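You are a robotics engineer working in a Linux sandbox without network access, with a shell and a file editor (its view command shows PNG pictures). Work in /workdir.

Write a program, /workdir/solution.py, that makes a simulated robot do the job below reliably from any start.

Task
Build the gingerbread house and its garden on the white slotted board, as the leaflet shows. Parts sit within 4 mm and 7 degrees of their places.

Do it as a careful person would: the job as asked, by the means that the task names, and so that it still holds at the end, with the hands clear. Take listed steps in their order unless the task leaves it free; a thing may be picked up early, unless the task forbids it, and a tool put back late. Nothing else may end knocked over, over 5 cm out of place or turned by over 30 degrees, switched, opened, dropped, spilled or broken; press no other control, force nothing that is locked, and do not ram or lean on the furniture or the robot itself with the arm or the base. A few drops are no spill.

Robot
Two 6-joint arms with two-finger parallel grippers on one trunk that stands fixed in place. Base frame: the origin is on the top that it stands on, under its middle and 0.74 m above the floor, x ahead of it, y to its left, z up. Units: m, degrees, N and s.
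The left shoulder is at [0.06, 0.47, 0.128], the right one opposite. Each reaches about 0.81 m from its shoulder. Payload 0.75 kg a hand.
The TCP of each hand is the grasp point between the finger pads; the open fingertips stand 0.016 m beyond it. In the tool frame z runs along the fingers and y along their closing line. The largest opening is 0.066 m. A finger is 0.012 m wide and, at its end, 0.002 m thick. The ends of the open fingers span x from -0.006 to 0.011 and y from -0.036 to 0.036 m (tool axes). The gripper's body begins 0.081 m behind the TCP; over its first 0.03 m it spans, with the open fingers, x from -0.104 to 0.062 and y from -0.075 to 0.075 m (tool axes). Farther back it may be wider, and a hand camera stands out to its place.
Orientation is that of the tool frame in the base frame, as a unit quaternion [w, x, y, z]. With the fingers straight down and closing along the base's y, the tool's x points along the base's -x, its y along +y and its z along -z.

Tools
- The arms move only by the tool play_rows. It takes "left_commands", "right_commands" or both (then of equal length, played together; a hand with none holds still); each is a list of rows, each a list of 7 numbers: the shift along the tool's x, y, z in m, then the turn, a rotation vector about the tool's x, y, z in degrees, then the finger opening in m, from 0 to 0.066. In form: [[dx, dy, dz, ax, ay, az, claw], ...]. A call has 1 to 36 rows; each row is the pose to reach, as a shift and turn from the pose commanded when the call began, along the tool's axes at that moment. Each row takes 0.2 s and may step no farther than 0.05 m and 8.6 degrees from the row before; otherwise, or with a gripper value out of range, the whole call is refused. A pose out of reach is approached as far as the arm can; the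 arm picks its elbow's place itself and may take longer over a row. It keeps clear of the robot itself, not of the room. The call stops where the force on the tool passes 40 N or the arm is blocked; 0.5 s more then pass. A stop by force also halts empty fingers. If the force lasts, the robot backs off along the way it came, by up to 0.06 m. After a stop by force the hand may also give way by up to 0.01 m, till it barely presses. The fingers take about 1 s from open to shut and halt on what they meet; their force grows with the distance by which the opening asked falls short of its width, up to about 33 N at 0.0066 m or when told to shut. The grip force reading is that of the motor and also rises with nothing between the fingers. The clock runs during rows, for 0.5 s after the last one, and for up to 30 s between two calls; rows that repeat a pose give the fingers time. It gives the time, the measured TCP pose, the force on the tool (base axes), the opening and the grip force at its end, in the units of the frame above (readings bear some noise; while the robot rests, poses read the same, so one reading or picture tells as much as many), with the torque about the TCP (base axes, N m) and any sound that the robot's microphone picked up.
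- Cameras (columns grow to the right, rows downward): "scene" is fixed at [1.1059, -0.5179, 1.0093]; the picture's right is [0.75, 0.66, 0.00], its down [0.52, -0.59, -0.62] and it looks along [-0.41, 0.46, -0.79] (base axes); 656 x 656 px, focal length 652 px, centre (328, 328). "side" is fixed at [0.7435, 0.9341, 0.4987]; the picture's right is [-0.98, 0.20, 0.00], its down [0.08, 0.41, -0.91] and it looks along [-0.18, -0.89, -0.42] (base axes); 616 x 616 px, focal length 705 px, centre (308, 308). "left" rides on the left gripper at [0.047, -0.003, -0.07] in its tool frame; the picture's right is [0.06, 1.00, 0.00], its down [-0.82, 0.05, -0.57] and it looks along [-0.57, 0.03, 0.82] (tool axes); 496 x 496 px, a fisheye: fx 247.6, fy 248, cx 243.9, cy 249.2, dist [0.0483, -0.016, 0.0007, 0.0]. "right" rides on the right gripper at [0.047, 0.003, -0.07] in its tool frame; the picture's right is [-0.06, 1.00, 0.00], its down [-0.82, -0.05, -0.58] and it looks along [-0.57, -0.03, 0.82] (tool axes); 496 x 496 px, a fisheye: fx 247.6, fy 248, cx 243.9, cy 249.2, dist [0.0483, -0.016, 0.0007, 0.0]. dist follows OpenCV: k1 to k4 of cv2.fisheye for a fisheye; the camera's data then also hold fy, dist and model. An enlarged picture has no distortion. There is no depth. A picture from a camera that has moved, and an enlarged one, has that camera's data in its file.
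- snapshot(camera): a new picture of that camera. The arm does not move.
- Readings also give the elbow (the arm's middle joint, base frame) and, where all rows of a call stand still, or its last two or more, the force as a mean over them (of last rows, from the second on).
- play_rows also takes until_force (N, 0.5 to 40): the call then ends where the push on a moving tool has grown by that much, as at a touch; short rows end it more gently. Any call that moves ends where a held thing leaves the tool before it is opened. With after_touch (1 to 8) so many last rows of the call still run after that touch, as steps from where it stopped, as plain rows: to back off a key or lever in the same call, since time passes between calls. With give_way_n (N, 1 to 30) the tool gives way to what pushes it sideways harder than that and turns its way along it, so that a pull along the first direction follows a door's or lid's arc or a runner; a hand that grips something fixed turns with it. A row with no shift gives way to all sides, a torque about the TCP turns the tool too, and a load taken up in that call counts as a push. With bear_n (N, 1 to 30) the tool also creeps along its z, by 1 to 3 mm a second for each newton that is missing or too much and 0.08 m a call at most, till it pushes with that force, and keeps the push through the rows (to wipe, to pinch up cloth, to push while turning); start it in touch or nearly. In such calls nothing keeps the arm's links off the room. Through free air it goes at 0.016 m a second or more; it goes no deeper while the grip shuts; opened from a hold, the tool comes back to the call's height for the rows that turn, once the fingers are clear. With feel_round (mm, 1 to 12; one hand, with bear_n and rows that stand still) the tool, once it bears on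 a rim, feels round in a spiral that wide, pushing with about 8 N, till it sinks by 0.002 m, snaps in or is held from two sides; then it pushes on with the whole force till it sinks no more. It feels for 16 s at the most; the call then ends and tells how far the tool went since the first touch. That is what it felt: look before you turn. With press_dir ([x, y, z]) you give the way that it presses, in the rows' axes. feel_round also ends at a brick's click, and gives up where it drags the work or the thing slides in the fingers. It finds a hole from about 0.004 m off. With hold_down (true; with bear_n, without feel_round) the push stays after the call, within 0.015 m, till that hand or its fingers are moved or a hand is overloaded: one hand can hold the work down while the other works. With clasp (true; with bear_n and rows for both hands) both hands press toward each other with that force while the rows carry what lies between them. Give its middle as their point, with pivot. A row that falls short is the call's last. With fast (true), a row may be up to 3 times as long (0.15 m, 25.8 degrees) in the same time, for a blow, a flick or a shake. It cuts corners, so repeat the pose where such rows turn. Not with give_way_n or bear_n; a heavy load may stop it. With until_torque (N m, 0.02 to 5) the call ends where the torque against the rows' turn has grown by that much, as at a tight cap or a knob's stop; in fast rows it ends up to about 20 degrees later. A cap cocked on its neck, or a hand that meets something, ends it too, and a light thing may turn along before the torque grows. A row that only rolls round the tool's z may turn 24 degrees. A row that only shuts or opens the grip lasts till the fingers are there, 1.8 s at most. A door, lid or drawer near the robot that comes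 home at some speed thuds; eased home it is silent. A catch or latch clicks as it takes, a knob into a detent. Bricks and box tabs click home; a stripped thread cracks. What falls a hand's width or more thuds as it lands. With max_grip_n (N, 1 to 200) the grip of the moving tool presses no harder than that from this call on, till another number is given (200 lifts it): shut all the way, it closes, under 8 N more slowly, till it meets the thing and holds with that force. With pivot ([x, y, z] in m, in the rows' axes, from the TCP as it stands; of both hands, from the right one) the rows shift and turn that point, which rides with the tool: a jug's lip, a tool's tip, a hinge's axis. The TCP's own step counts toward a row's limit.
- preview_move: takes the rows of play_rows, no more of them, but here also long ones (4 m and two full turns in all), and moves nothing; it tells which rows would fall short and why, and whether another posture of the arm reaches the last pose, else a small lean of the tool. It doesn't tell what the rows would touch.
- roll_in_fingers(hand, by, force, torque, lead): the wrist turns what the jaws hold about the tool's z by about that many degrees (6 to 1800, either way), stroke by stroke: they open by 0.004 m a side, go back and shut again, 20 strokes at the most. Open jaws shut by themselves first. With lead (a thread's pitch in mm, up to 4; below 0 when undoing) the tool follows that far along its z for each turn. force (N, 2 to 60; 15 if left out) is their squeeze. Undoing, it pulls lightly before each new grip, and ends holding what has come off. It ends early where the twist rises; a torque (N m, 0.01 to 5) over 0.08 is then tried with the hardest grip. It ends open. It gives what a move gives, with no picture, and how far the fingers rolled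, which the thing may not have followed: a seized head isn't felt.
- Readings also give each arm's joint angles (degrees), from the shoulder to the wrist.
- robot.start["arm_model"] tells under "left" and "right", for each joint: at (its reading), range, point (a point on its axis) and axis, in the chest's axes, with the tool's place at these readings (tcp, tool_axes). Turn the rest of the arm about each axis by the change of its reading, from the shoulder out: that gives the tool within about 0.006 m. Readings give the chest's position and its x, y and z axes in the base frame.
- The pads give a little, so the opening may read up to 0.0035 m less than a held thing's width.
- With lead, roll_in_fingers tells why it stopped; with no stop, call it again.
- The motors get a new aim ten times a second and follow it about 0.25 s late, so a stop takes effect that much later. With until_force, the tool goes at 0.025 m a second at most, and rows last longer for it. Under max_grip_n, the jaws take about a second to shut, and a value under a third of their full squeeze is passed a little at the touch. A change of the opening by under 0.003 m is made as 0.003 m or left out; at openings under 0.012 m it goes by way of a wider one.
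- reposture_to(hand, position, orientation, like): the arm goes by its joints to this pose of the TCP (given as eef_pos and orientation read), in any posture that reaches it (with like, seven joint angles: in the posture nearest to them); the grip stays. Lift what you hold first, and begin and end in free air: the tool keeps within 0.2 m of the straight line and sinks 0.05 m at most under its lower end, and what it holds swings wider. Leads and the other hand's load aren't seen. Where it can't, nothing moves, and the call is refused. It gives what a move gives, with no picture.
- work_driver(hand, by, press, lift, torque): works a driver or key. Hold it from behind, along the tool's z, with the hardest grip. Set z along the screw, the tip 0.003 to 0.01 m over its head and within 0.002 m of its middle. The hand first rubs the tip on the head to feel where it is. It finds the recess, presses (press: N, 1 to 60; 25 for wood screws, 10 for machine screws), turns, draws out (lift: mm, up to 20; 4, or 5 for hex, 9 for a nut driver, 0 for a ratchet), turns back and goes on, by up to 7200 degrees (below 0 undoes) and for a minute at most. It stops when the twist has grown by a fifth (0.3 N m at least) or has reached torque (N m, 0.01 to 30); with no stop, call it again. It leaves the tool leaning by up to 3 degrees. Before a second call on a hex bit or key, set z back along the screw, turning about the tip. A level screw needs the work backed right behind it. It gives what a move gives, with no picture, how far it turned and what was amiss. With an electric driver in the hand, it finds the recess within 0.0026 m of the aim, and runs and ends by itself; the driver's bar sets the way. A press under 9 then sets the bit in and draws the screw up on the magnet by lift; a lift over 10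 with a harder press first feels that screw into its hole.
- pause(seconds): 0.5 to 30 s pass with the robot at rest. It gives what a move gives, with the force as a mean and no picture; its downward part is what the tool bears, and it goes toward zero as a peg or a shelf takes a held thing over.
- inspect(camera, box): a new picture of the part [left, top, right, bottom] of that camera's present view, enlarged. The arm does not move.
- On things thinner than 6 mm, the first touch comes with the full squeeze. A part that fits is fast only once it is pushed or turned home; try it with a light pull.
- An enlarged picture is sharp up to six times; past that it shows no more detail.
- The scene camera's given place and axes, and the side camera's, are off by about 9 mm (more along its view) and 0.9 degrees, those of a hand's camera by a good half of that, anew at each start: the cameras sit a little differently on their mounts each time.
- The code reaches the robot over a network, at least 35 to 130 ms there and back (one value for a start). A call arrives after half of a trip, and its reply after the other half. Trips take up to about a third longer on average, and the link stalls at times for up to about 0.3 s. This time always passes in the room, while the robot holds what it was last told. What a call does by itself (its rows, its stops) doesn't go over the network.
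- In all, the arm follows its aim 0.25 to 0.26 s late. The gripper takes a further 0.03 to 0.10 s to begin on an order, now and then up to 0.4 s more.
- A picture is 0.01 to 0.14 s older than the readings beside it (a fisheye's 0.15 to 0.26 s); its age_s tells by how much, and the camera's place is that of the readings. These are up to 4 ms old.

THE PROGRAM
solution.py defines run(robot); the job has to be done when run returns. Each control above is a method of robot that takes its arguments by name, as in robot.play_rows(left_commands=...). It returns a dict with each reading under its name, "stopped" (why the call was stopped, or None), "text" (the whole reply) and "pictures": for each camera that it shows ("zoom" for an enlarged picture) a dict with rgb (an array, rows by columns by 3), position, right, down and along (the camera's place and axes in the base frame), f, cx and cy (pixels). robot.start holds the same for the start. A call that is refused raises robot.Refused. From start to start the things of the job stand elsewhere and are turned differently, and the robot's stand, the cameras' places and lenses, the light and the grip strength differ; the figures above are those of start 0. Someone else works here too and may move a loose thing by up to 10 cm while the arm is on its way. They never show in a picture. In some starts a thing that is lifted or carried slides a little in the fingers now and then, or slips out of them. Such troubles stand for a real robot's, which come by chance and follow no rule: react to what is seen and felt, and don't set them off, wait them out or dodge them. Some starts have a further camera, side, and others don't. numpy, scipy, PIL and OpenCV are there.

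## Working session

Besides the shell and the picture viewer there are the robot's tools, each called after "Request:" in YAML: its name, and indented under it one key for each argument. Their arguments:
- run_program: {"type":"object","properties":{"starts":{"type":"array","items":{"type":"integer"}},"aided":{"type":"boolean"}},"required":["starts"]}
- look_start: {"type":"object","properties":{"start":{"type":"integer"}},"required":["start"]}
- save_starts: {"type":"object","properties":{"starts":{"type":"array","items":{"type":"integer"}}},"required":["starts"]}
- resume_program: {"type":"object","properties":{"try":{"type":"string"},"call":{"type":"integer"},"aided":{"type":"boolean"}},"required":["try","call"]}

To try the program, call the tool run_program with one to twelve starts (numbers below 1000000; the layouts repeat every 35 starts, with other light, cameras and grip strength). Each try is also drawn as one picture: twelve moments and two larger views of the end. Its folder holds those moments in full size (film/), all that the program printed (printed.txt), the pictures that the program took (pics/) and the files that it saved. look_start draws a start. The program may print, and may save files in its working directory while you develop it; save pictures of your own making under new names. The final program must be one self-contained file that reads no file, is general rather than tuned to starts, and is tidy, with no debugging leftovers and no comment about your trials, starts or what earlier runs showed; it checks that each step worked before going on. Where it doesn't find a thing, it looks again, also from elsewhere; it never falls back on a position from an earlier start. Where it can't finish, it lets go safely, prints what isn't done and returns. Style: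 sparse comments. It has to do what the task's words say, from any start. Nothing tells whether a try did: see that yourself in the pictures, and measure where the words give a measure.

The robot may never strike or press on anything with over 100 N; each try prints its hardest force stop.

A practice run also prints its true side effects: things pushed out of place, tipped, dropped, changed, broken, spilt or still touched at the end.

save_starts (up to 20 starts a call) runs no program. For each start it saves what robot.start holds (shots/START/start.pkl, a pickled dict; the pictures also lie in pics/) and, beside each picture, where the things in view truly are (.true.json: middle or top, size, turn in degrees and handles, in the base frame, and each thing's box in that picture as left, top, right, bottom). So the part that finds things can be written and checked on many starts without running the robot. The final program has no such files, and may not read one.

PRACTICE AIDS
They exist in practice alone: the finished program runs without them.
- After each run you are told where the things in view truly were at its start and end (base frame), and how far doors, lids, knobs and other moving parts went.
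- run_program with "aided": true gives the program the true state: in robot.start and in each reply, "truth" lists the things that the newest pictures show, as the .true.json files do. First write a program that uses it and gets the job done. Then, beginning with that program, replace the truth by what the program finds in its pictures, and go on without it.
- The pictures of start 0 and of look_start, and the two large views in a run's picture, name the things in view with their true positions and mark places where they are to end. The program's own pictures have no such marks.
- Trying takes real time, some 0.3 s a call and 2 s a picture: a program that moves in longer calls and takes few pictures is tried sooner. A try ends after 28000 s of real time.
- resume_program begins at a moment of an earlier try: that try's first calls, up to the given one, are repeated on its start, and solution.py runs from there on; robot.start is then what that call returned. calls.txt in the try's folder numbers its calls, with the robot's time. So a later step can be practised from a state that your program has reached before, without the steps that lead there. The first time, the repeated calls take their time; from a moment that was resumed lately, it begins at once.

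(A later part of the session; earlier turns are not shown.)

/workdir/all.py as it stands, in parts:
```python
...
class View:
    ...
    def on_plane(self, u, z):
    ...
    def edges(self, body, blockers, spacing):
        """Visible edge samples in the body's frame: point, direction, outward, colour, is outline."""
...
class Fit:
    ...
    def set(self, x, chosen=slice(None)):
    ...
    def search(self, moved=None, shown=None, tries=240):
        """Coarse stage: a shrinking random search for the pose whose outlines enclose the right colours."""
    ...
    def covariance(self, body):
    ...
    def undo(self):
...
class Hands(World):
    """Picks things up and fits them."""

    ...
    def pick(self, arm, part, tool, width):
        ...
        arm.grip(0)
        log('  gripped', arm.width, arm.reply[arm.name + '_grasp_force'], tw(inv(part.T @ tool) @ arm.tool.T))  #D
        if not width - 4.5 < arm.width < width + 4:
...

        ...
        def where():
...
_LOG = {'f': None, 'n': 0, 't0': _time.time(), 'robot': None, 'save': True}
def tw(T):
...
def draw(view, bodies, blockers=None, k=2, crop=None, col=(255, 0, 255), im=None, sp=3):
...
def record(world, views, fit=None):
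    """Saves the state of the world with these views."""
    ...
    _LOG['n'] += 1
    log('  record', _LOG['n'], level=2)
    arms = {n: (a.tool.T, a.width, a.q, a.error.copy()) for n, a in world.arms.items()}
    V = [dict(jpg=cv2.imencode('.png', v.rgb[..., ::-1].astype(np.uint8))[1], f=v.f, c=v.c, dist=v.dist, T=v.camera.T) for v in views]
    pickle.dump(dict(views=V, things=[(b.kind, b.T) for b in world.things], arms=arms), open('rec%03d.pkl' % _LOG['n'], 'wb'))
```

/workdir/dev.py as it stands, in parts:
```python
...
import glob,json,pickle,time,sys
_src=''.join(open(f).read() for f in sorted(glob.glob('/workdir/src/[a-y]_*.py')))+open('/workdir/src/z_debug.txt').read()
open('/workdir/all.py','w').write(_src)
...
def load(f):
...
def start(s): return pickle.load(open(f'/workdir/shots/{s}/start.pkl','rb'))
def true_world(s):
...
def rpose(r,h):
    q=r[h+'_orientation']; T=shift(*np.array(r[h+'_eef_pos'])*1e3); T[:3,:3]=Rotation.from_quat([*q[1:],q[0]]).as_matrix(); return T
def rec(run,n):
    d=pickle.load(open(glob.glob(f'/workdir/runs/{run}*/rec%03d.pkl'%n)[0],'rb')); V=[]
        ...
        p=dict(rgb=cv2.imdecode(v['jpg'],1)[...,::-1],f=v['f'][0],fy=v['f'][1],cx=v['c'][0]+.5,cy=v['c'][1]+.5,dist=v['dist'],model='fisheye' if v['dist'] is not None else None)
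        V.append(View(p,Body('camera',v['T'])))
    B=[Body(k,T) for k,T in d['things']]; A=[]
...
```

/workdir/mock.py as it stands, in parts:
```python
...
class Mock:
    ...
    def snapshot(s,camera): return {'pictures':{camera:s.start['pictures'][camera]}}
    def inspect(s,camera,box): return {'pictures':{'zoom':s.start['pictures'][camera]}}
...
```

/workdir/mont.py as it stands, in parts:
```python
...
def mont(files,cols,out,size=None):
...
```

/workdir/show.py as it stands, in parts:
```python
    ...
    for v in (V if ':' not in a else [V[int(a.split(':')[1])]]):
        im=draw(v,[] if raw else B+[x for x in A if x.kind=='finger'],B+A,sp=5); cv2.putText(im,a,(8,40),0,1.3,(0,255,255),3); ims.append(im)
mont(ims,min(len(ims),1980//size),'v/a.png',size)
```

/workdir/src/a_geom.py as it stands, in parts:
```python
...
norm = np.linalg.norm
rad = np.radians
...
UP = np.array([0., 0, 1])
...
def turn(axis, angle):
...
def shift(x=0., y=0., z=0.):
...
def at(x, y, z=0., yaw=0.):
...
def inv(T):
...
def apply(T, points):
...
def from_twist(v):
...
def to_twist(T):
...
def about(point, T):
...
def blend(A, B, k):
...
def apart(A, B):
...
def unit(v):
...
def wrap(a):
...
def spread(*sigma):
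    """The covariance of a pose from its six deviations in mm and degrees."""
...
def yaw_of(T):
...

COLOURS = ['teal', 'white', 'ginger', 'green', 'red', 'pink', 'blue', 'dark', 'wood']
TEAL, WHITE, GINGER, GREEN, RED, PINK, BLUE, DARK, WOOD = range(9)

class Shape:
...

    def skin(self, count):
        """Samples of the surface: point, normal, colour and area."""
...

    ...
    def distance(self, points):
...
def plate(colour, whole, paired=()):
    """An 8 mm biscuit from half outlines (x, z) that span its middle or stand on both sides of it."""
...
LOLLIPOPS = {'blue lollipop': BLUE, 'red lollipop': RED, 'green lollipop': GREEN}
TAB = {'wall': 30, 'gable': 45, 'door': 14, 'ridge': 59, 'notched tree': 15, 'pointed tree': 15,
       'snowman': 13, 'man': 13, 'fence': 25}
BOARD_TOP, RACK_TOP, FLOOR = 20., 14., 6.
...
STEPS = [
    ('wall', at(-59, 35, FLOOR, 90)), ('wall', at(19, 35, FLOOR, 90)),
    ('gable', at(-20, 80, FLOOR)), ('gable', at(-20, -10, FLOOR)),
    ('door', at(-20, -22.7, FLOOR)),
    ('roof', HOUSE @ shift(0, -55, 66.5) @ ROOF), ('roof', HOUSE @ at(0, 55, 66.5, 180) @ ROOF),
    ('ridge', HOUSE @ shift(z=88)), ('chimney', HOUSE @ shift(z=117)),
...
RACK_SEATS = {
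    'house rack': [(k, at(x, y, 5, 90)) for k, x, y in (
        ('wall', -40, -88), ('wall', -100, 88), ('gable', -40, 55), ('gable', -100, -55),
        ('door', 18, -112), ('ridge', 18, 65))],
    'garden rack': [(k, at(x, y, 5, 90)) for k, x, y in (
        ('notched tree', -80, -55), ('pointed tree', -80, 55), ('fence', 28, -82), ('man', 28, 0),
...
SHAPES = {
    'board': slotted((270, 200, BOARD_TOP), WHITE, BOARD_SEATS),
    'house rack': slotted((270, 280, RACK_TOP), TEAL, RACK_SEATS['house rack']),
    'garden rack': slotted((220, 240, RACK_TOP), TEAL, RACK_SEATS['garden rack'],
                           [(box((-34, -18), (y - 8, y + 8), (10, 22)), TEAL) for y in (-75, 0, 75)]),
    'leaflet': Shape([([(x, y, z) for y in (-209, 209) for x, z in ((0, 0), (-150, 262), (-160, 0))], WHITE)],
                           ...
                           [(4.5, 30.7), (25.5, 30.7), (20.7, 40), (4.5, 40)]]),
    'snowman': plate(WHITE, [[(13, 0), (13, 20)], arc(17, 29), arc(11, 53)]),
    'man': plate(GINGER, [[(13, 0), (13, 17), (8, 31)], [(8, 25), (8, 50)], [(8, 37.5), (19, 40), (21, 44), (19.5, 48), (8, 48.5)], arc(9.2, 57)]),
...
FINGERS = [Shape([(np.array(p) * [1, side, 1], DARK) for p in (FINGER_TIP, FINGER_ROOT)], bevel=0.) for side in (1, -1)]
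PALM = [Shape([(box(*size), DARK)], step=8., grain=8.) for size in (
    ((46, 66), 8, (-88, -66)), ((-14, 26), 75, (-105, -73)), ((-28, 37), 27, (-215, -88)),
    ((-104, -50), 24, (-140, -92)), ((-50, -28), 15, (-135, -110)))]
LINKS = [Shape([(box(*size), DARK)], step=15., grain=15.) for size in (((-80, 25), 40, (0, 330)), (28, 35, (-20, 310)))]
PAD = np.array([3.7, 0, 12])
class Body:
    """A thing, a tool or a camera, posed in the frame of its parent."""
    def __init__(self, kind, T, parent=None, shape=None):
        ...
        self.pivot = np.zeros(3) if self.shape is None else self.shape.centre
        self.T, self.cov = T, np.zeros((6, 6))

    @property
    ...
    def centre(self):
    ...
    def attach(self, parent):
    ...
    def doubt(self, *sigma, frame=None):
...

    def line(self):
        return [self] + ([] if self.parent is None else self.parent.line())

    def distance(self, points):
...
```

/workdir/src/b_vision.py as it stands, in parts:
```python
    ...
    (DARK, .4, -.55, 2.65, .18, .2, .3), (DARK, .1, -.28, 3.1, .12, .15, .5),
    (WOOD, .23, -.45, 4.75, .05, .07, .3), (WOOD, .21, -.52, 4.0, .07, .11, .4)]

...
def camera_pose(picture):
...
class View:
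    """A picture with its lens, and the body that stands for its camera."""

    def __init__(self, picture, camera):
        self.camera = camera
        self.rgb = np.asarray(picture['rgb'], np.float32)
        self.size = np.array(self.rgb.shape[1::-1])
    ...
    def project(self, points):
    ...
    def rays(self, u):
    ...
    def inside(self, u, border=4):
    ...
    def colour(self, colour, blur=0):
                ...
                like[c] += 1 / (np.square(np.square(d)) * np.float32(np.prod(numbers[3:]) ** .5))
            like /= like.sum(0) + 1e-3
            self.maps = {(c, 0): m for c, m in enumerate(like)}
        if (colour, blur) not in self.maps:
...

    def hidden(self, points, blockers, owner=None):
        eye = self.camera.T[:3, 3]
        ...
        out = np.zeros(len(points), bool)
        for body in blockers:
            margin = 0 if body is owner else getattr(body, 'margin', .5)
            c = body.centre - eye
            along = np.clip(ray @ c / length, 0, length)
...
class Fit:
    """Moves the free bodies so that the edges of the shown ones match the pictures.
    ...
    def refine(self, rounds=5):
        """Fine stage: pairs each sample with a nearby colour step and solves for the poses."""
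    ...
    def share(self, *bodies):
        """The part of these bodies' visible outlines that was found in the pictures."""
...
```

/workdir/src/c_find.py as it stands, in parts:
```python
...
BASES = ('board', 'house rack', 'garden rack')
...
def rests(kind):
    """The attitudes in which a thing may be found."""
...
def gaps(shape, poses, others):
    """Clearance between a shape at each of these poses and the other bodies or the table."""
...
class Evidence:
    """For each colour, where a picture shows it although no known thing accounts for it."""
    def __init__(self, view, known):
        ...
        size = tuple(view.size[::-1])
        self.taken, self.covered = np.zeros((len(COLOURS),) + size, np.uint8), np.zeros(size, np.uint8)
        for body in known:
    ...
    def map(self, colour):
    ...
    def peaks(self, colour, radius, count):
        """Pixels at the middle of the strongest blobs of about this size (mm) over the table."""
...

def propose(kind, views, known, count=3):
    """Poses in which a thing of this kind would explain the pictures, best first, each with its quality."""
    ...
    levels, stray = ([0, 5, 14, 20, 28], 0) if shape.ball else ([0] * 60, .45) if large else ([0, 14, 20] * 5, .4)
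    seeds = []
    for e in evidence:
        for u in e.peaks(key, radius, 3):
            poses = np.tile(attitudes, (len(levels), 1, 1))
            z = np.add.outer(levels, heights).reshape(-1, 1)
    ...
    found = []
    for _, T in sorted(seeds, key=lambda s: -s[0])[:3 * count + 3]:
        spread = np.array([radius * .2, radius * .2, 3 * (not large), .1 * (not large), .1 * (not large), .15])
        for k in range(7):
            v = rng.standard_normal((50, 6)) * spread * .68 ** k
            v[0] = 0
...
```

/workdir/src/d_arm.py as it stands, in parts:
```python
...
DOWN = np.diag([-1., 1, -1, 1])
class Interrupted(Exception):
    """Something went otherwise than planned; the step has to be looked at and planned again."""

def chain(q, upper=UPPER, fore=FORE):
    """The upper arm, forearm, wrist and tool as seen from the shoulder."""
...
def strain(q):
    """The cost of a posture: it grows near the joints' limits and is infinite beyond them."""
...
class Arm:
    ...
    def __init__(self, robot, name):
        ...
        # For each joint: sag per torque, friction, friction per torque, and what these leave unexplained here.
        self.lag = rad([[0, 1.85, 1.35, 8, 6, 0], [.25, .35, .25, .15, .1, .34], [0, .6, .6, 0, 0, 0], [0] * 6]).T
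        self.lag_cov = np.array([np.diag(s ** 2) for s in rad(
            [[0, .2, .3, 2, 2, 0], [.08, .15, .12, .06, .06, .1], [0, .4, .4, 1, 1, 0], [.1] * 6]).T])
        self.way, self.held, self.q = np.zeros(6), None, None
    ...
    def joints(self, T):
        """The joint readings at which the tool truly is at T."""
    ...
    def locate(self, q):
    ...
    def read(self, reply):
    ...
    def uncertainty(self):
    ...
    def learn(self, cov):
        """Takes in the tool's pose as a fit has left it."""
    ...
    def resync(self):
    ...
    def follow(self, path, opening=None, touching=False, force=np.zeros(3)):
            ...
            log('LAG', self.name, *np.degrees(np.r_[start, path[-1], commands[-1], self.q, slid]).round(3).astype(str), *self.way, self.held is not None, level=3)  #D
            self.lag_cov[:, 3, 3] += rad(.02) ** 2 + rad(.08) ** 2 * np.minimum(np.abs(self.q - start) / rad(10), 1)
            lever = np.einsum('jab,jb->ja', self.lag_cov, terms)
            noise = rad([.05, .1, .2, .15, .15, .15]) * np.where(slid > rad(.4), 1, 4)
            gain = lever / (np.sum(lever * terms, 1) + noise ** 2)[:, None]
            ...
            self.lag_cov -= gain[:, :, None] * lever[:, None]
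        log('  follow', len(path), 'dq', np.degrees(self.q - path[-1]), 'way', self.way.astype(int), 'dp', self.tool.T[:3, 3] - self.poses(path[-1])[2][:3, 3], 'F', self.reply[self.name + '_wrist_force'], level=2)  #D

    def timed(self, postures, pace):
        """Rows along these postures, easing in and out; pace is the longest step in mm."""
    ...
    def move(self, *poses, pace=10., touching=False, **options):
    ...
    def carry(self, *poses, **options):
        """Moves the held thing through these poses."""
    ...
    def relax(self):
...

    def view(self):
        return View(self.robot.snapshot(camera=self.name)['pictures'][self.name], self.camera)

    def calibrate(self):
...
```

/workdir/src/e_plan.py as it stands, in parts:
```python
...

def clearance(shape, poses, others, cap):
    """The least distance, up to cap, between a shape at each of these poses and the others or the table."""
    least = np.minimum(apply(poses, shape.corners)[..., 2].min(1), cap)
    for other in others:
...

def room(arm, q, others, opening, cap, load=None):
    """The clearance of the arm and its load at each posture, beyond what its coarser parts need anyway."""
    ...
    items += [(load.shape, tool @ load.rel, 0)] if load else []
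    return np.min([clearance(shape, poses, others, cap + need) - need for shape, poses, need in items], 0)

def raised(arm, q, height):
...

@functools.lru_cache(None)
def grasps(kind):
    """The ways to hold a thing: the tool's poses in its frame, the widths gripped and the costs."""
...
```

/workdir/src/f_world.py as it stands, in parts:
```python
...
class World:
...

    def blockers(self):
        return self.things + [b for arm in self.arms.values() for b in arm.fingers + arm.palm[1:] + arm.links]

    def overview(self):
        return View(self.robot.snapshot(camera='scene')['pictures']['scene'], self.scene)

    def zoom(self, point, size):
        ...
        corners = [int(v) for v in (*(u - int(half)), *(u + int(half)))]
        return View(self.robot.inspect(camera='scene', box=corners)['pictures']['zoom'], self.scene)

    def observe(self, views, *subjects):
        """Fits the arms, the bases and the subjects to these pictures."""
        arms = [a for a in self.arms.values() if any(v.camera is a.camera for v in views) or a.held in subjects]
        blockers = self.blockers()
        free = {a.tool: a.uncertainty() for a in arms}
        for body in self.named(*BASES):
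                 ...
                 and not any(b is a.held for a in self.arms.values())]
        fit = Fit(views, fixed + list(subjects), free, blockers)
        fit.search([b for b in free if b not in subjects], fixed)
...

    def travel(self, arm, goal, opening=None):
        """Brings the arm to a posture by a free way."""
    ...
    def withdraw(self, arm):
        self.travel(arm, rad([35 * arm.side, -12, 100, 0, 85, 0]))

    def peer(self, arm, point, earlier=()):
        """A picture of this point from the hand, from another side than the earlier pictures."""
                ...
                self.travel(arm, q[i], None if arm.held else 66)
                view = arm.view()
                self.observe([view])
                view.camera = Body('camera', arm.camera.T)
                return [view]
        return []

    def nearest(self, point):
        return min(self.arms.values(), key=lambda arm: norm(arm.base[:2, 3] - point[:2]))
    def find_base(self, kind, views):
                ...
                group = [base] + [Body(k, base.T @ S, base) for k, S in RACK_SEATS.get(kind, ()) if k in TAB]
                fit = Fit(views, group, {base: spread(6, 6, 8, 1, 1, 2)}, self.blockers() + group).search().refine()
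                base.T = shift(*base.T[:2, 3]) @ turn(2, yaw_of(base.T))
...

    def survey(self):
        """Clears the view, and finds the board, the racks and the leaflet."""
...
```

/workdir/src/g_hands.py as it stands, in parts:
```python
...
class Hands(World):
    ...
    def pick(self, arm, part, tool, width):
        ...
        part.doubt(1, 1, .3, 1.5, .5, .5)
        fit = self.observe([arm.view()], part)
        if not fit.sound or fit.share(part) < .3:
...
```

```bash
cd /workdir && python - <<'EOF'
def sub(p,*pairs):
    s=open(p).read()
    for a,b in zip(pairs[::2],pairs[1::2]):
        assert s.count(a)==1,(p,a,s.count(a)); s=s.replace(a,b)
    open(p,'w').write(s)
open('ed.py','w').write('''def sub(p,*pairs):
    p='/workdir/'+p; s=open(p).read()
    for a,b in zip(pairs[::2],pairs[1::2]):
        assert s.count(a)==1,(p,a,s.count(a)); s=s.replace(a,b)
    open(p,'w').write(s)
def between(p,a,b,new):
    p='/workdir/'+p; s=open(p).read(); assert s.count(a)==1,(a,s.count(a)); i=s.index(a); j=s.index(b,i+1) if b else len(s)
    open(p,'w').write(s[:i]+new+s[j:])
''')
sub('src/a_geom.py',"""COLOURS = ['teal', 'white', 'ginger', 'green', 'red', 'pink', 'blue', 'dark', 'wood']
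TEAL, WHITE, GINGER, GREEN, RED, PINK, BLUE, DARK, WOOD = range(9)""","""TEAL, WHITE, GINGER, GREEN, RED, PINK, BLUE, DARK, WOOD, CREAM = COLOURS = range(10)""",
"'snowman': plate(WHITE","'snowman': plate(CREAM",
"""        self.T, self.cov = T, np.zeros((6, 6))
""","""        self.T, self.cov, self.margin = T, np.zeros((6, 6)), .5
""",
"""    def line(self):""","""    def frozen(self):
        twin = Body(self.kind, self.T, None, self.shape)
        twin.margin = self.margin
        return twin

    def line(self):""")
sub('src/b_vision.py',"(WOOD, .21, -.52, 4.0, .07, .11, .4)]","(WOOD, .21, -.52, 4.0, .07, .11, .4), (CREAM, .13, -.41, 4.85, .055, .05, .35)]",
"""            like /= like.sum(0) + 1e-3
""","""            total = like[:CREAM].sum(0) + 1e-3
            like[CREAM] /= like[CREAM] + total / 2
            like[:CREAM] /= total
""",
'''    """A picture with its lens, and the body that stands for its camera."""

    def __init__(self, picture, camera):
        self.camera = camera
''','''    """A picture with its lens, the body that stands for its camera, and the parts of the robot that block it."""

    def __init__(self, picture, camera, shade=()):
        self.camera, self.shade = camera, list(shade)
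''',
"""        for body in blockers:
            margin = 0 if body is owner else getattr(body, 'margin', .5)
""","""        for body in blockers + self.shade:
            margin = 0 if body is owner else body.margin
""",
"""    def hidden(self, points""","""    def freeze(self):
        self.camera, self.shade = self.camera.frozen(), [body.frozen() for body in self.shade]
        return self

    @functools.cached_property
    def shaded(self):
        u = np.stack(np.meshgrid(*[np.arange(2., n, 4) for n in self.size]), -1)
        points = self.camera.T[:3, 3] + self.rays(u).reshape(-1, 3) * max(self.camera.T[2, 3] * 1.3, 200)
        mask = self.hidden(points, []).reshape(u.shape[:2]).astype(np.uint8)
        return cv2.resize(mask, tuple(self.size), interpolation=cv2.INTER_NEAREST)

    def hidden(self, points""")
sub('src/c_find.py',"np.uint8), np.zeros(size, np.uint8)","np.uint8), view.shaded.copy()")
sub('src/d_arm.py',"[.25, .35, .25, .15, .1, .34], [0, .6, .6, 0, 0, 0]","[.3, .22, .33, .13, .08, .3], [0, .8, .6, 0, 0, 0]",
"[0, 1.85, 1.35, 8, 6, 0]","[0, 1.85, 1.6, 8, 6, 0]",
"[[0, .2, .3, 2, 2, 0], [.08, .15, .12, .06, .06, .1], [0, .4, .4, 1, 1, 0], [.1] * 6]","[[0, .2, .3, 2, 2, 0], [.06, .12, .1, .04, .04, .06], [0, .25, .2, 0, 0, 0], [.05] * 6]",
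"rad(.02) ** 2 + rad(.08) ** 2 * np.minimum","rad(.015) ** 2 + rad(.05) ** 2 * np.minimum",
"rad([.05, .1, .2, .15, .15, .15])","rad([.1, .15, .3, .15, .25, .2])",
"""    def view(self):
        return View(self.robot.snapshot(camera=self.name)['pictures'][self.name], self.camera)""",
"""    def view(self, shade=()):
        return View(self.robot.snapshot(camera=self.name)['pictures'][self.name], self.camera, shade)""")
sub('src/f_world.py',"""    def blockers(self):
        return self.things + [b for arm""","""    def shade(self):
        return [b for arm""",
"""        return View(self.robot.snapshot(camera='scene')['pictures']['scene'], self.scene)
""","""        picture = self.robot.snapshot(camera='scene')['pictures']['scene']
        return View(picture, self.scene, [body.frozen() for body in self.shade()])

    def glance(self, arm):
        return arm.view(self.shade())
""",
"""        return View(self.robot.inspect(camera='scene', box=corners)['pictures']['zoom'], self.scene)
""","""        picture = self.robot.inspect(camera='scene', box=corners)['pictures']['zoom']
        return View(picture, self.scene, [body.frozen() for body in self.shade()])
""",
"        blockers = self.blockers()\n","","list(subjects), free, blockers)","list(subjects), free, self.things)",
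"""                view = arm.view()
                self.observe([view])
                view.camera = Body('camera', arm.camera.T)
                return [view]
""","""                view = self.glance(arm)
                return [view.freeze()] if self.observe([view]).sound else []
""","self.blockers() + group","self.things + group")
s=open('src/g_hands.py').read().replace('arm.view()','self.glance(arm)'); open('src/g_hands.py','w').write(s)
sub('src/z_debug.txt',"T=v.camera.T) for v","T=v.camera.T, shade=[(b.T, (FINGERS + PALM + LINKS).index(b.shape), b.margin) for b in v.shade]) for v",
"things=[(b.kind, b.T) for b in world.things]","things=[(b.kind, b.T) for b in world.things], parents=[world.things.index(b.parent) if b.parent in world.things else -1 for b in world.things]")
sub('dev.py',"        V.append(View(p,Body('camera',v['T'])))","""        S=[Body('arm',T,None,(FINGERS+PALM+LINKS)[i]) for T,i,m in v.get('shade',())]
        for b,x in zip(S,v.get('shade',())): b.margin=x[2]
        if 'shade' not in v and v['dist'] is not None: S=[Body('arm',v['T']@inv(camera_pose_rel)@shift(y=s*33),None,f) for s,f in zip((1,-1),FINGERS)]
        V.append(View(p,Body('camera',v['T']),S))""","def rec(run,n):","_s=start(0); camera_pose_rel=inv(rpose(_s,'right'))@camera_pose(_s['pictures']['right'])\ndef rec(run,n):")
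sub('show.py',"B+A,sp=5)","B+(A if not v.shade else []),sp=5)","[x for x in A if x.kind=='finger']","[]")
EOF
cat > t17.py <<'EOF'
from dev import *
ims=[]
for run,n in [a.split(':') for a in sys.argv[1:]]:
    V,B,A,d=rec(run,int(n)); B=[b for b in B if b.kind not in ('roof','chimney',*LOLLIPOPS)]; L=[]
    for kind in ('roof','roof','chimney',*LOLLIPOPS):
        t=time.time(); home=[b for b in B if b.kind==('garden rack' if kind in LOLLIPOPS else 'house rack')][0]
        W=[v for v in V[1:] if v.inside(v.project(home.centre),60) and norm(v.camera.T[:3,3]-home.centre)<(520 if v.dist is not None else 5000)]
        P=propose(kind,W,B,3); t1=time.time(); out=[]
        for T,q in P:
            b=Body(kind,T)
            for k in range(2): F=Fit(W,[b],{b:spread(2,2,2,5,5,5)},B+[b]).refine()
            out.append((F.share(b),q,F.seen.get(b,0),b))
        print(run,kind,len(W),'%.1f %.1f'%(t1-t,time.time()-t1),*['| %.2f %.2f %d %s t%.0f g%.1f'%(s,q,n,b.centre.round(),np.degrees(np.arccos(b.T[2,2])),gaps(b.shape,b.T[None],B)[0]) for s,q,n,b in out])
        b=max(out,key=lambda o:o[0]+o[1])[3]; B.append(b); L.append(b)
    ims+=[draw(v,L,B,sp=3) for v in V[4:]]
mont(ims,4,'v/a.png',490)
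EOF
python t17.py 012_start15:7 012_start21:7
```

```text
012_start15 roof 4 7.1 0.2 | 0.66 0.42 290 [ 614. -256.   25.] t5 g-3.4 | 0.78 0.41 293 [ 614. -256.   26.] t0 g0.2 | 0.80 0.41 241 [ 614. -256.   26.] t0 g0.5
012_start15 roof 4 6.8 0.2 | 0.84 0.46 243 [ 608. -394.   27.] t0 g0.9 | 0.84 0.45 249 [ 608. -394.   27.] t0 g0.9 | 0.84 0.46 249 [ 608. -394.   27.] t0 g0.9
012_start15 chimney 4 6.0 0.1 | 0.64 0.46 87 [ 342. -423.   13.] t92 g-0.4 | 0.63 0.45 88 [ 342. -423.   13.] t92 g-0.5 | 0.57 0.46 89 [ 343. -421.   13.] t91 g1.0
012_start15 blue lollipop 3 4.3 0.2 | 0.75 0.52 94 [537. 398.  15.] t103 g-0.3 | 0.73 0.52 96 [537. 398.  15.] t103 g-0.4 | 0.74 0.46 96 [536. 398.  15.] t102 g-0.3
012_start15 red lollipop 3 4.1 0.2 | 0.72 0.44 85 [454. 437.   8.] t84 g-0.2 | 0.67 0.44 85 [454. 437.   7.] t81 g-0.2 | 0.71 0.41 82 [454. 437.   8.] t83 g-0.2
012_start15 green lollipop 3 4.9 0.2 | 0.75 0.85 102 [653. 372.  14.] t100 g-0.1 | 0.77 0.84 102 [653. 372.  14.] t100 g-0.3 | 0.78 0.84 104 [653. 372.  14.] t100 g0.2
012_start21 roof 3 4.0 0.2 | 0.75 0.40 202 [ 590. -452.   26.] t2 g-0.2 | 0.74 0.38 200 [ 590. -452.   26.] t2 g-0.2 | 0.73 0.39 212 [ 590. -452.   26.] t2 g0.1
012_start21 roof 3 3.7 0.2 | 0.76 0.26 185 [ 591. -264.   27.] t2 g-0.1 | 0.75 0.26 185 [ 591. -264.   27.] t2 g-0.1 | 0.77 0.24 163 [ 589. -267.   25.] t2 g-2.3
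012_start21 chimney 3 4.1 0.2 | 0.51 0.37 107 [ 636. -390.   13.] t91 g0.1 | 0.52 0.37 107 [ 636. -390.   13.] t91 g0.2 | 0.51 0.36 108 [ 636. -390.   13.] t91 g0.1
012_start21 blue lollipop 3 4.3 0.2 | 0.86 0.50 40 [351. 301.  15.] t103 g-0.1 | 0.86 0.50 39 [351. 301.  16.] t104 g-0.1 | 0.81 0.49 39 [351. 301.  16.] t104 g0.2
012_start21 red lollipop 3 2.6 0.2 | 0.84 0.41 106 [485. 395.  15.] t103 g0.3 | 0.85 0.42 98 [485. 395.  15.] t104 g-0.3 | 0.87 0.39 95 [485. 395.  15.] t104 g-0.2
012_start21 green lollipop 3 4.2 0.2 | 0.86 0.74 88 [368. 408.   8.] t81 g0.4 | 0.86 0.74 89 [368. 408.   8.] t81 g0.4 | 0.89 0.74 91 [368. 408.   8.] t80 g0.3
```

View /workdir/v/a.png

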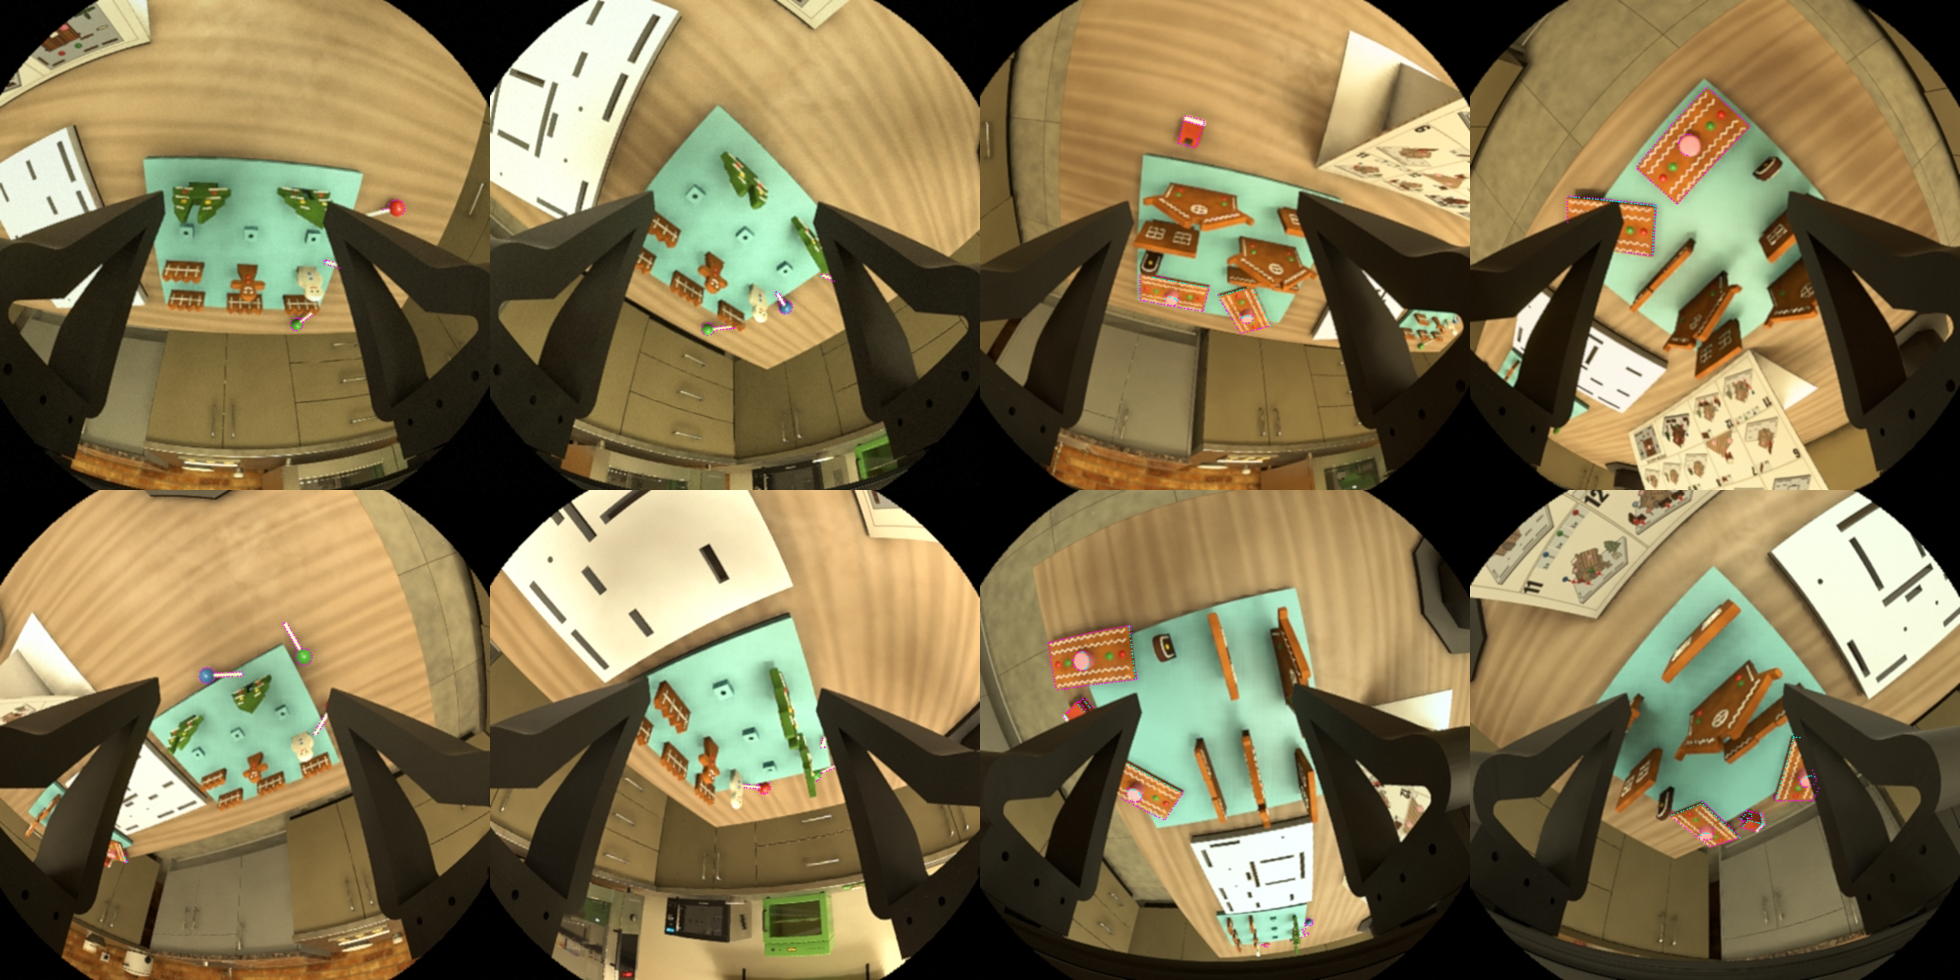

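```bash
cd /workdir && python - <<'EOF'
from ed import *
sub('src/c_find.py',"""    seeds = []
    for e in evidence:
        for u in e.peaks(key, radius, 3):
""","""    seeds, spots = [], []
    for e in evidence:
        for u in e.peaks(key, radius, 3):
            spot = e.view.on_plane(u, 20)
            if any(norm(spot - s) < .6 * radius for s in spots):
                continue
            spots.append(spot)
""","[:3 * count + 3]","[:2 * count + 2]","        spread = np.array([radius * .2","        width = np.array([radius * .2","* spread * .68","* width * .68")
between('src/f_world.py','    def observe(self','    def travel(self','''    def riders(self, body):
        return [b for b in self.things if body in b.line()]

    def observe(self, views, *subjects):
        """Fits the arms, the bases and the subjects to these pictures."""
        arms = [a for a in self.arms.values() if any(v.camera is a.camera for v in views) or a.held in subjects]
        free = {a.tool: a.uncertainty() for a in arms}
        free.update({body: body.cov + spread(.2, .2, .2, .2, .2, .2) for body in subjects})
        free.update({body: body.cov + spread(.3, .3, 0, 0, 0, .06) for body in self.named(*BASES)})
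        if any(v.camera is self.scene for v in views):
            free[self.scene] = self.scene.cov + spread(.2, .2, .2, .005, .005, .005)
        firm = [b for b in self.things if b.kind in BASES or b.parent in self.things]
        fixed = [b for b in firm if not set(b.line()) & set(subjects)]
        fit = Fit(views, firm + [b for b in subjects if b not in firm], free, self.things)
        fit.search([b for b in free if b not in subjects], fixed)
        for body in subjects:
            fit.search([body], self.riders(body))
        fit.refine()
        fit.sound = fit.share(*fit.shown) > .4
        log('  observe', ''.join('h' if v.camera is not self.scene else 's' for v in views), 'share %.2f' % fit.share(*fit.shown), sum(fit.seen.values()),  #D
            *['| %s %.2f/%d %s' % (b.kind, fit.share(b), fit.seen.get(b, 0), tw(inv(r) @ b.rel)) for b, r in zip(fit.free, fit.start) if b in subjects or apart(r, b.rel)[0] > 2],  #D
            'rec', record(self, views, fit))  #D
        if not fit.sound:
            fit.undo()
            return fit
        for body, rel in zip(fit.free, fit.start):
            if body in subjects and fit.share(*self.riders(body)) < .3:
                body.rel = rel
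            else:
                body.cov = fit.covariance(body)
        for arm in arms:
            arm.learn(arm.tool.cov)
        return fit

''')
between('src/f_world.py','    def peer(self','    def nearest(self','''    def peer(self, arm, point, earlier=(), distance=300):
        """A picture of this point from the hand, from another side than the earlier pictures."""
        tool = np.array([turn(2, a) @ turn(1, t) @ DOWN for a in rad(np.arange(0, 360, 20)) for t in rad([-35, -20, -5, 10, 25])] * 2)
        camera = tool @ arm.camera.rel
        sight = camera[:, :3, :3] @ [0, -.4, .917]
        eye = point - sight * np.repeat([distance, 1.25 * distance], len(tool) // 2)[:, None]
        tool[:, :3, 3] = eye - camera[:, :3, 3]
        q = arm.joints(tool)
        cost = strain(q) + .3 * norm(q - arm.q, axis=1) + 3 * (1 + sight[:, 2])
        for view in earlier:
            cost += 8 * np.maximum(unit(eye - point) @ unit(view.camera.T[:3, 3] - point) - .7, 0)
        for i in np.argsort(cost)[:np.isfinite(cost).sum()]:
            if room(arm, q[i:i + 1], self.others(arm.held), 66, 40, arm.held)[0] > 35:
                self.travel(arm, q[i], None if arm.held else 66)
                view = self.glance(arm)
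                return [view.freeze()] if self.observe([view]).sound else []
        return []

''')
between('src/f_world.py','    def survey(self',None,'''    def seats(self, base, kind):
        """The free slots or sockets of a rack that take this kind."""
        return [S for k, S in RACK_SEATS[base.kind] if (k == kind or k in LOLLIPOPS and kind in LOLLIPOPS)
                and all(apart(base.T @ S, b.T)[0] > 9 for b in self.things if b.parent is base)]

    def lodge(self, part):
        """Lets the part ride on a base if that alone bears it."""
        part.attach(None)
        for base in self.named(*BASES):
            over = np.abs(apply(inv(base.T), part.centre)[:2]) < base.shape.high[:2] - 5
            if over.all() and apply(part.T, part.shape.corners)[:, 2].min() > 2.8:
                part.attach(base)

    def find(self, kind, views):
        def judged(T):
            part = Body(kind, T)
            for _ in range(2):
                fit = Fit(views, [part], {part: spread(2, 2, 2, 4, 4, 4)}, self.things + [part]).refine()
            part.cov = fit.covariance(part)
            quality = colour_match(part, views, self.things)
            log('   ', kind, fit.share(part), quality, fit.seen.get(part, 0), part.centre, np.degrees(np.arccos(part.T[2, 2])), level=2)  #D
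            return fit.share(part) + min(quality, .5), part

        homes = [base.T @ S for base in self.named(*RACK_SEATS) for S in self.seats(base, kind)]
        merit, part = max([(0, None)] + [judged(T) for T in homes], key=lambda m: m[0])
        if merit < 1.1:
            merit, part = max([(merit, part)] + [judged(T) for T, _ in propose(kind, views, self.things)], key=lambda m: m[0])
        log('find', kind, merit, part and tw(part.T))  #D
        if merit > .75:
            self.things.append(part)
            self.lodge(part)
        return merit > .75

    def seek(self, kinds, point, tries=4):
        """Looks for things of these kinds round a point, from more and more sides. Returns the kinds not found."""
        arm, views, kinds = self.nearest(point), [], list(kinds)
        for k in range(tries):
            aside = 110 * (k > 1) * np.array([np.cos(2.4 * k), np.sin(2.4 * k), 0])
            views += self.peer(arm, point * [1, 1, 0] + aside, views)
            if k:
                near = views + [self.zoom(point, 430)]
                kinds = [kind for kind in kinds if not self.find(kind, near)]
                log('  seek', kinds, 'rec', record(self, near))  #D
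            if not kinds:
                break
        return kinds

    def survey(self):
        """Clears the view, and finds the board, the racks, the leaflet and the loose parts."""
        for arm in self.arms.values():
            arm.resync()
            arm.follow(arm.timed([arm.q, np.r_[rad(35 * arm.side), arm.q[1:]]], 34.))
            self.withdraw(arm)
            arm.calibrate()
        views = [self.overview()]
        for kind in ('garden rack', 'house rack', 'board'):
            if not self.find_base(kind, views):
                raise Interrupted('the %s is not to be seen' % kind)
        self.observe(views)
        views += [self.zoom(b.centre + 15 * UP, 2.5 * b.shape.radius) for b in self.named(*BASES)]
        self.scene.doubt(2, 2, 2, .1, .1, .1)
        for body in self.named(*BASES):
            body.doubt(2, 2, 0, 0, 0, .5)
        self.observe(views)
        self.find_base('leaflet', views[:1])
        self.seek(LOLLIPOPS, self.named('garden rack')[0].centre)
        self.seek(('roof', 'roof', 'chimney'), self.named('house rack')[0].centre + (30, 0, 0))
''')
sub('src/c_find.py','def propose(kind','''def colour_match(body, views, known):
    score, area = sum(Evidence(view, known).score(body.T[None], body.shape.skin(700)) for view in views)
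    return score[0] / (area[0] + 1)


def propose(kind''')
sub('src/a_geom.py','    def skin(self, count):','    @functools.lru_cache(None)\n    def skin(self, count):')
sub('src/z_debug.txt',"    log('  record', _LOG['n'], level=2)\n","","open('rec%03d.pkl' % _LOG['n'], 'wb'))","open('rec%03d.pkl' % _LOG['n'], 'wb'))\n    return _LOG['n']")
EOF
cat > src/g_hands.py <<'EOF'


# ---------------------------------------------------------------- picking and placing

# How far a part sinks into its place from the first touch.
SUNK = {'roof': 6, 'ridge': 24, 'chimney': 13, 'pointed tree': 70}


class Hands(World):
    """Picks things up and fits them."""

    def plan(self, arm, part, goals, extra=0.):
        """The best way to one of these goals: its cost, the tool's pose on the part, the width gripped, and the goal."""
        tools, widths, costs = grasps(part.kind)
        turns = symmetries(part.kind)
        there = Stance(arm, (goals[:, None] @ turns).reshape(-1, 4, 4), tools, widths, self.others(part), SUNK.get(part.kind, 14) + 25)
        there.cost += np.repeat(np.broadcast_to(extra, len(goals)), len(turns))
        cost, g, i, j = choose(costs, Stance(arm, part.T @ turns, tools, widths, self.things, 40), there)
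        return cost, turns[i] @ tools[g], widths[g], goals[j // len(turns)] @ turns[j % len(turns)] @ inv(turns[i])

    def resting_places(self, arm, part):
        """Poses on free spots of the table in which the part would lie still."""
        grid = np.array([(x, y * arm.side, 10) for x in range(260, 621, 20) for y in range(0, 521, 20)], float)
        free = np.min([b.distance(grid) for b in self.others(part)], 0)
        merit = np.minimum(free, 90) - .1 * np.abs(norm(grid - arm.base[:3, 3], axis=1) - 440)
        if part.kind in LOLLIPOPS:
            attitudes = [turn(1, rad(81))]
        else:
            attitudes = rests(part.kind)[:3 if part.kind == 'chimney' else 1]
        poses = []
        for _ in range(3):
            spot = grid[merit.argmax()]
            merit[norm(grid - spot, axis=1) < 90] = -np.inf
            for R, yaw in itertools.product(attitudes, range(0, 360, 30)):
                T = at(*spot[:2], 0, yaw) @ R @ shift(*-part.shape.centre)
                poses.append(shift(z=-apply(T, part.shape.corners)[:, 2].min()) @ T)
        poses = np.array(poses)
        return poses[clearance(part.shape, poses, self.others(part), 20) > -.1]

    def detour(self, arm, part, goals):
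        """Plans to set the part down where it can be taken better, and adds the cost of going on from there."""
        tools, widths, costs = grasps(part.kind)
        turns, places = symmetries(part.kind), self.resting_places(arm, part)
        if not len(places) or part.kind in TAB:
            return np.inf,
        there = Stance(arm, (goals[:, None] @ turns).reshape(-1, 4, 4), tools, widths, self.others(part), 40)
        for _ in range(12):
            there.check(np.flatnonzero(np.isfinite(there.cost.min(1))))
        again = Stance(arm, (places[:, None] @ turns).reshape(-1, 4, 4), tools, widths, [], 40)
        again.cost[(places[:, None] @ turns @ tools[:, None, None]).reshape(len(tools), -1, 4, 4)[..., 2, 2] > -.62] = np.inf
        onward = (again.cost + (costs + there.cost.min(1))[:, None]).min(0).reshape(len(places), -1).min(1)
        return self.plan(arm, part, places, onward)

    def fetch(self, arm, part, base, seats):
        """Takes the part so that it can go to one of these seats on the base, and returns that seat."""
        cost, tool, width, goal = self.plan(arm, part, base.T @ seats)
        if cost > 9:
            detour = self.detour(arm, part, base.T @ seats)
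            log('  detour', cost, detour[0])  #D
            if detour[0] + 2 < cost:
                self.pick(arm, part, *detour[1:3])
                self.lay(arm, None, detour[3])
                cost, tool, width, goal = self.plan(arm, part, base.T @ seats)
        log('FETCH', part.kind, cost, apply(tool, PAD), 'tilt', np.degrees(np.arccos(-tool[2, 2])))  #D
        if cost == np.inf:
            raise Interrupted('the %s cannot be brought to its place' % part.kind)
        seat = inv(base.T) @ goal
        self.pick(arm, part, tool, width)
        return seat

    def pick(self, arm, part, tool, width):
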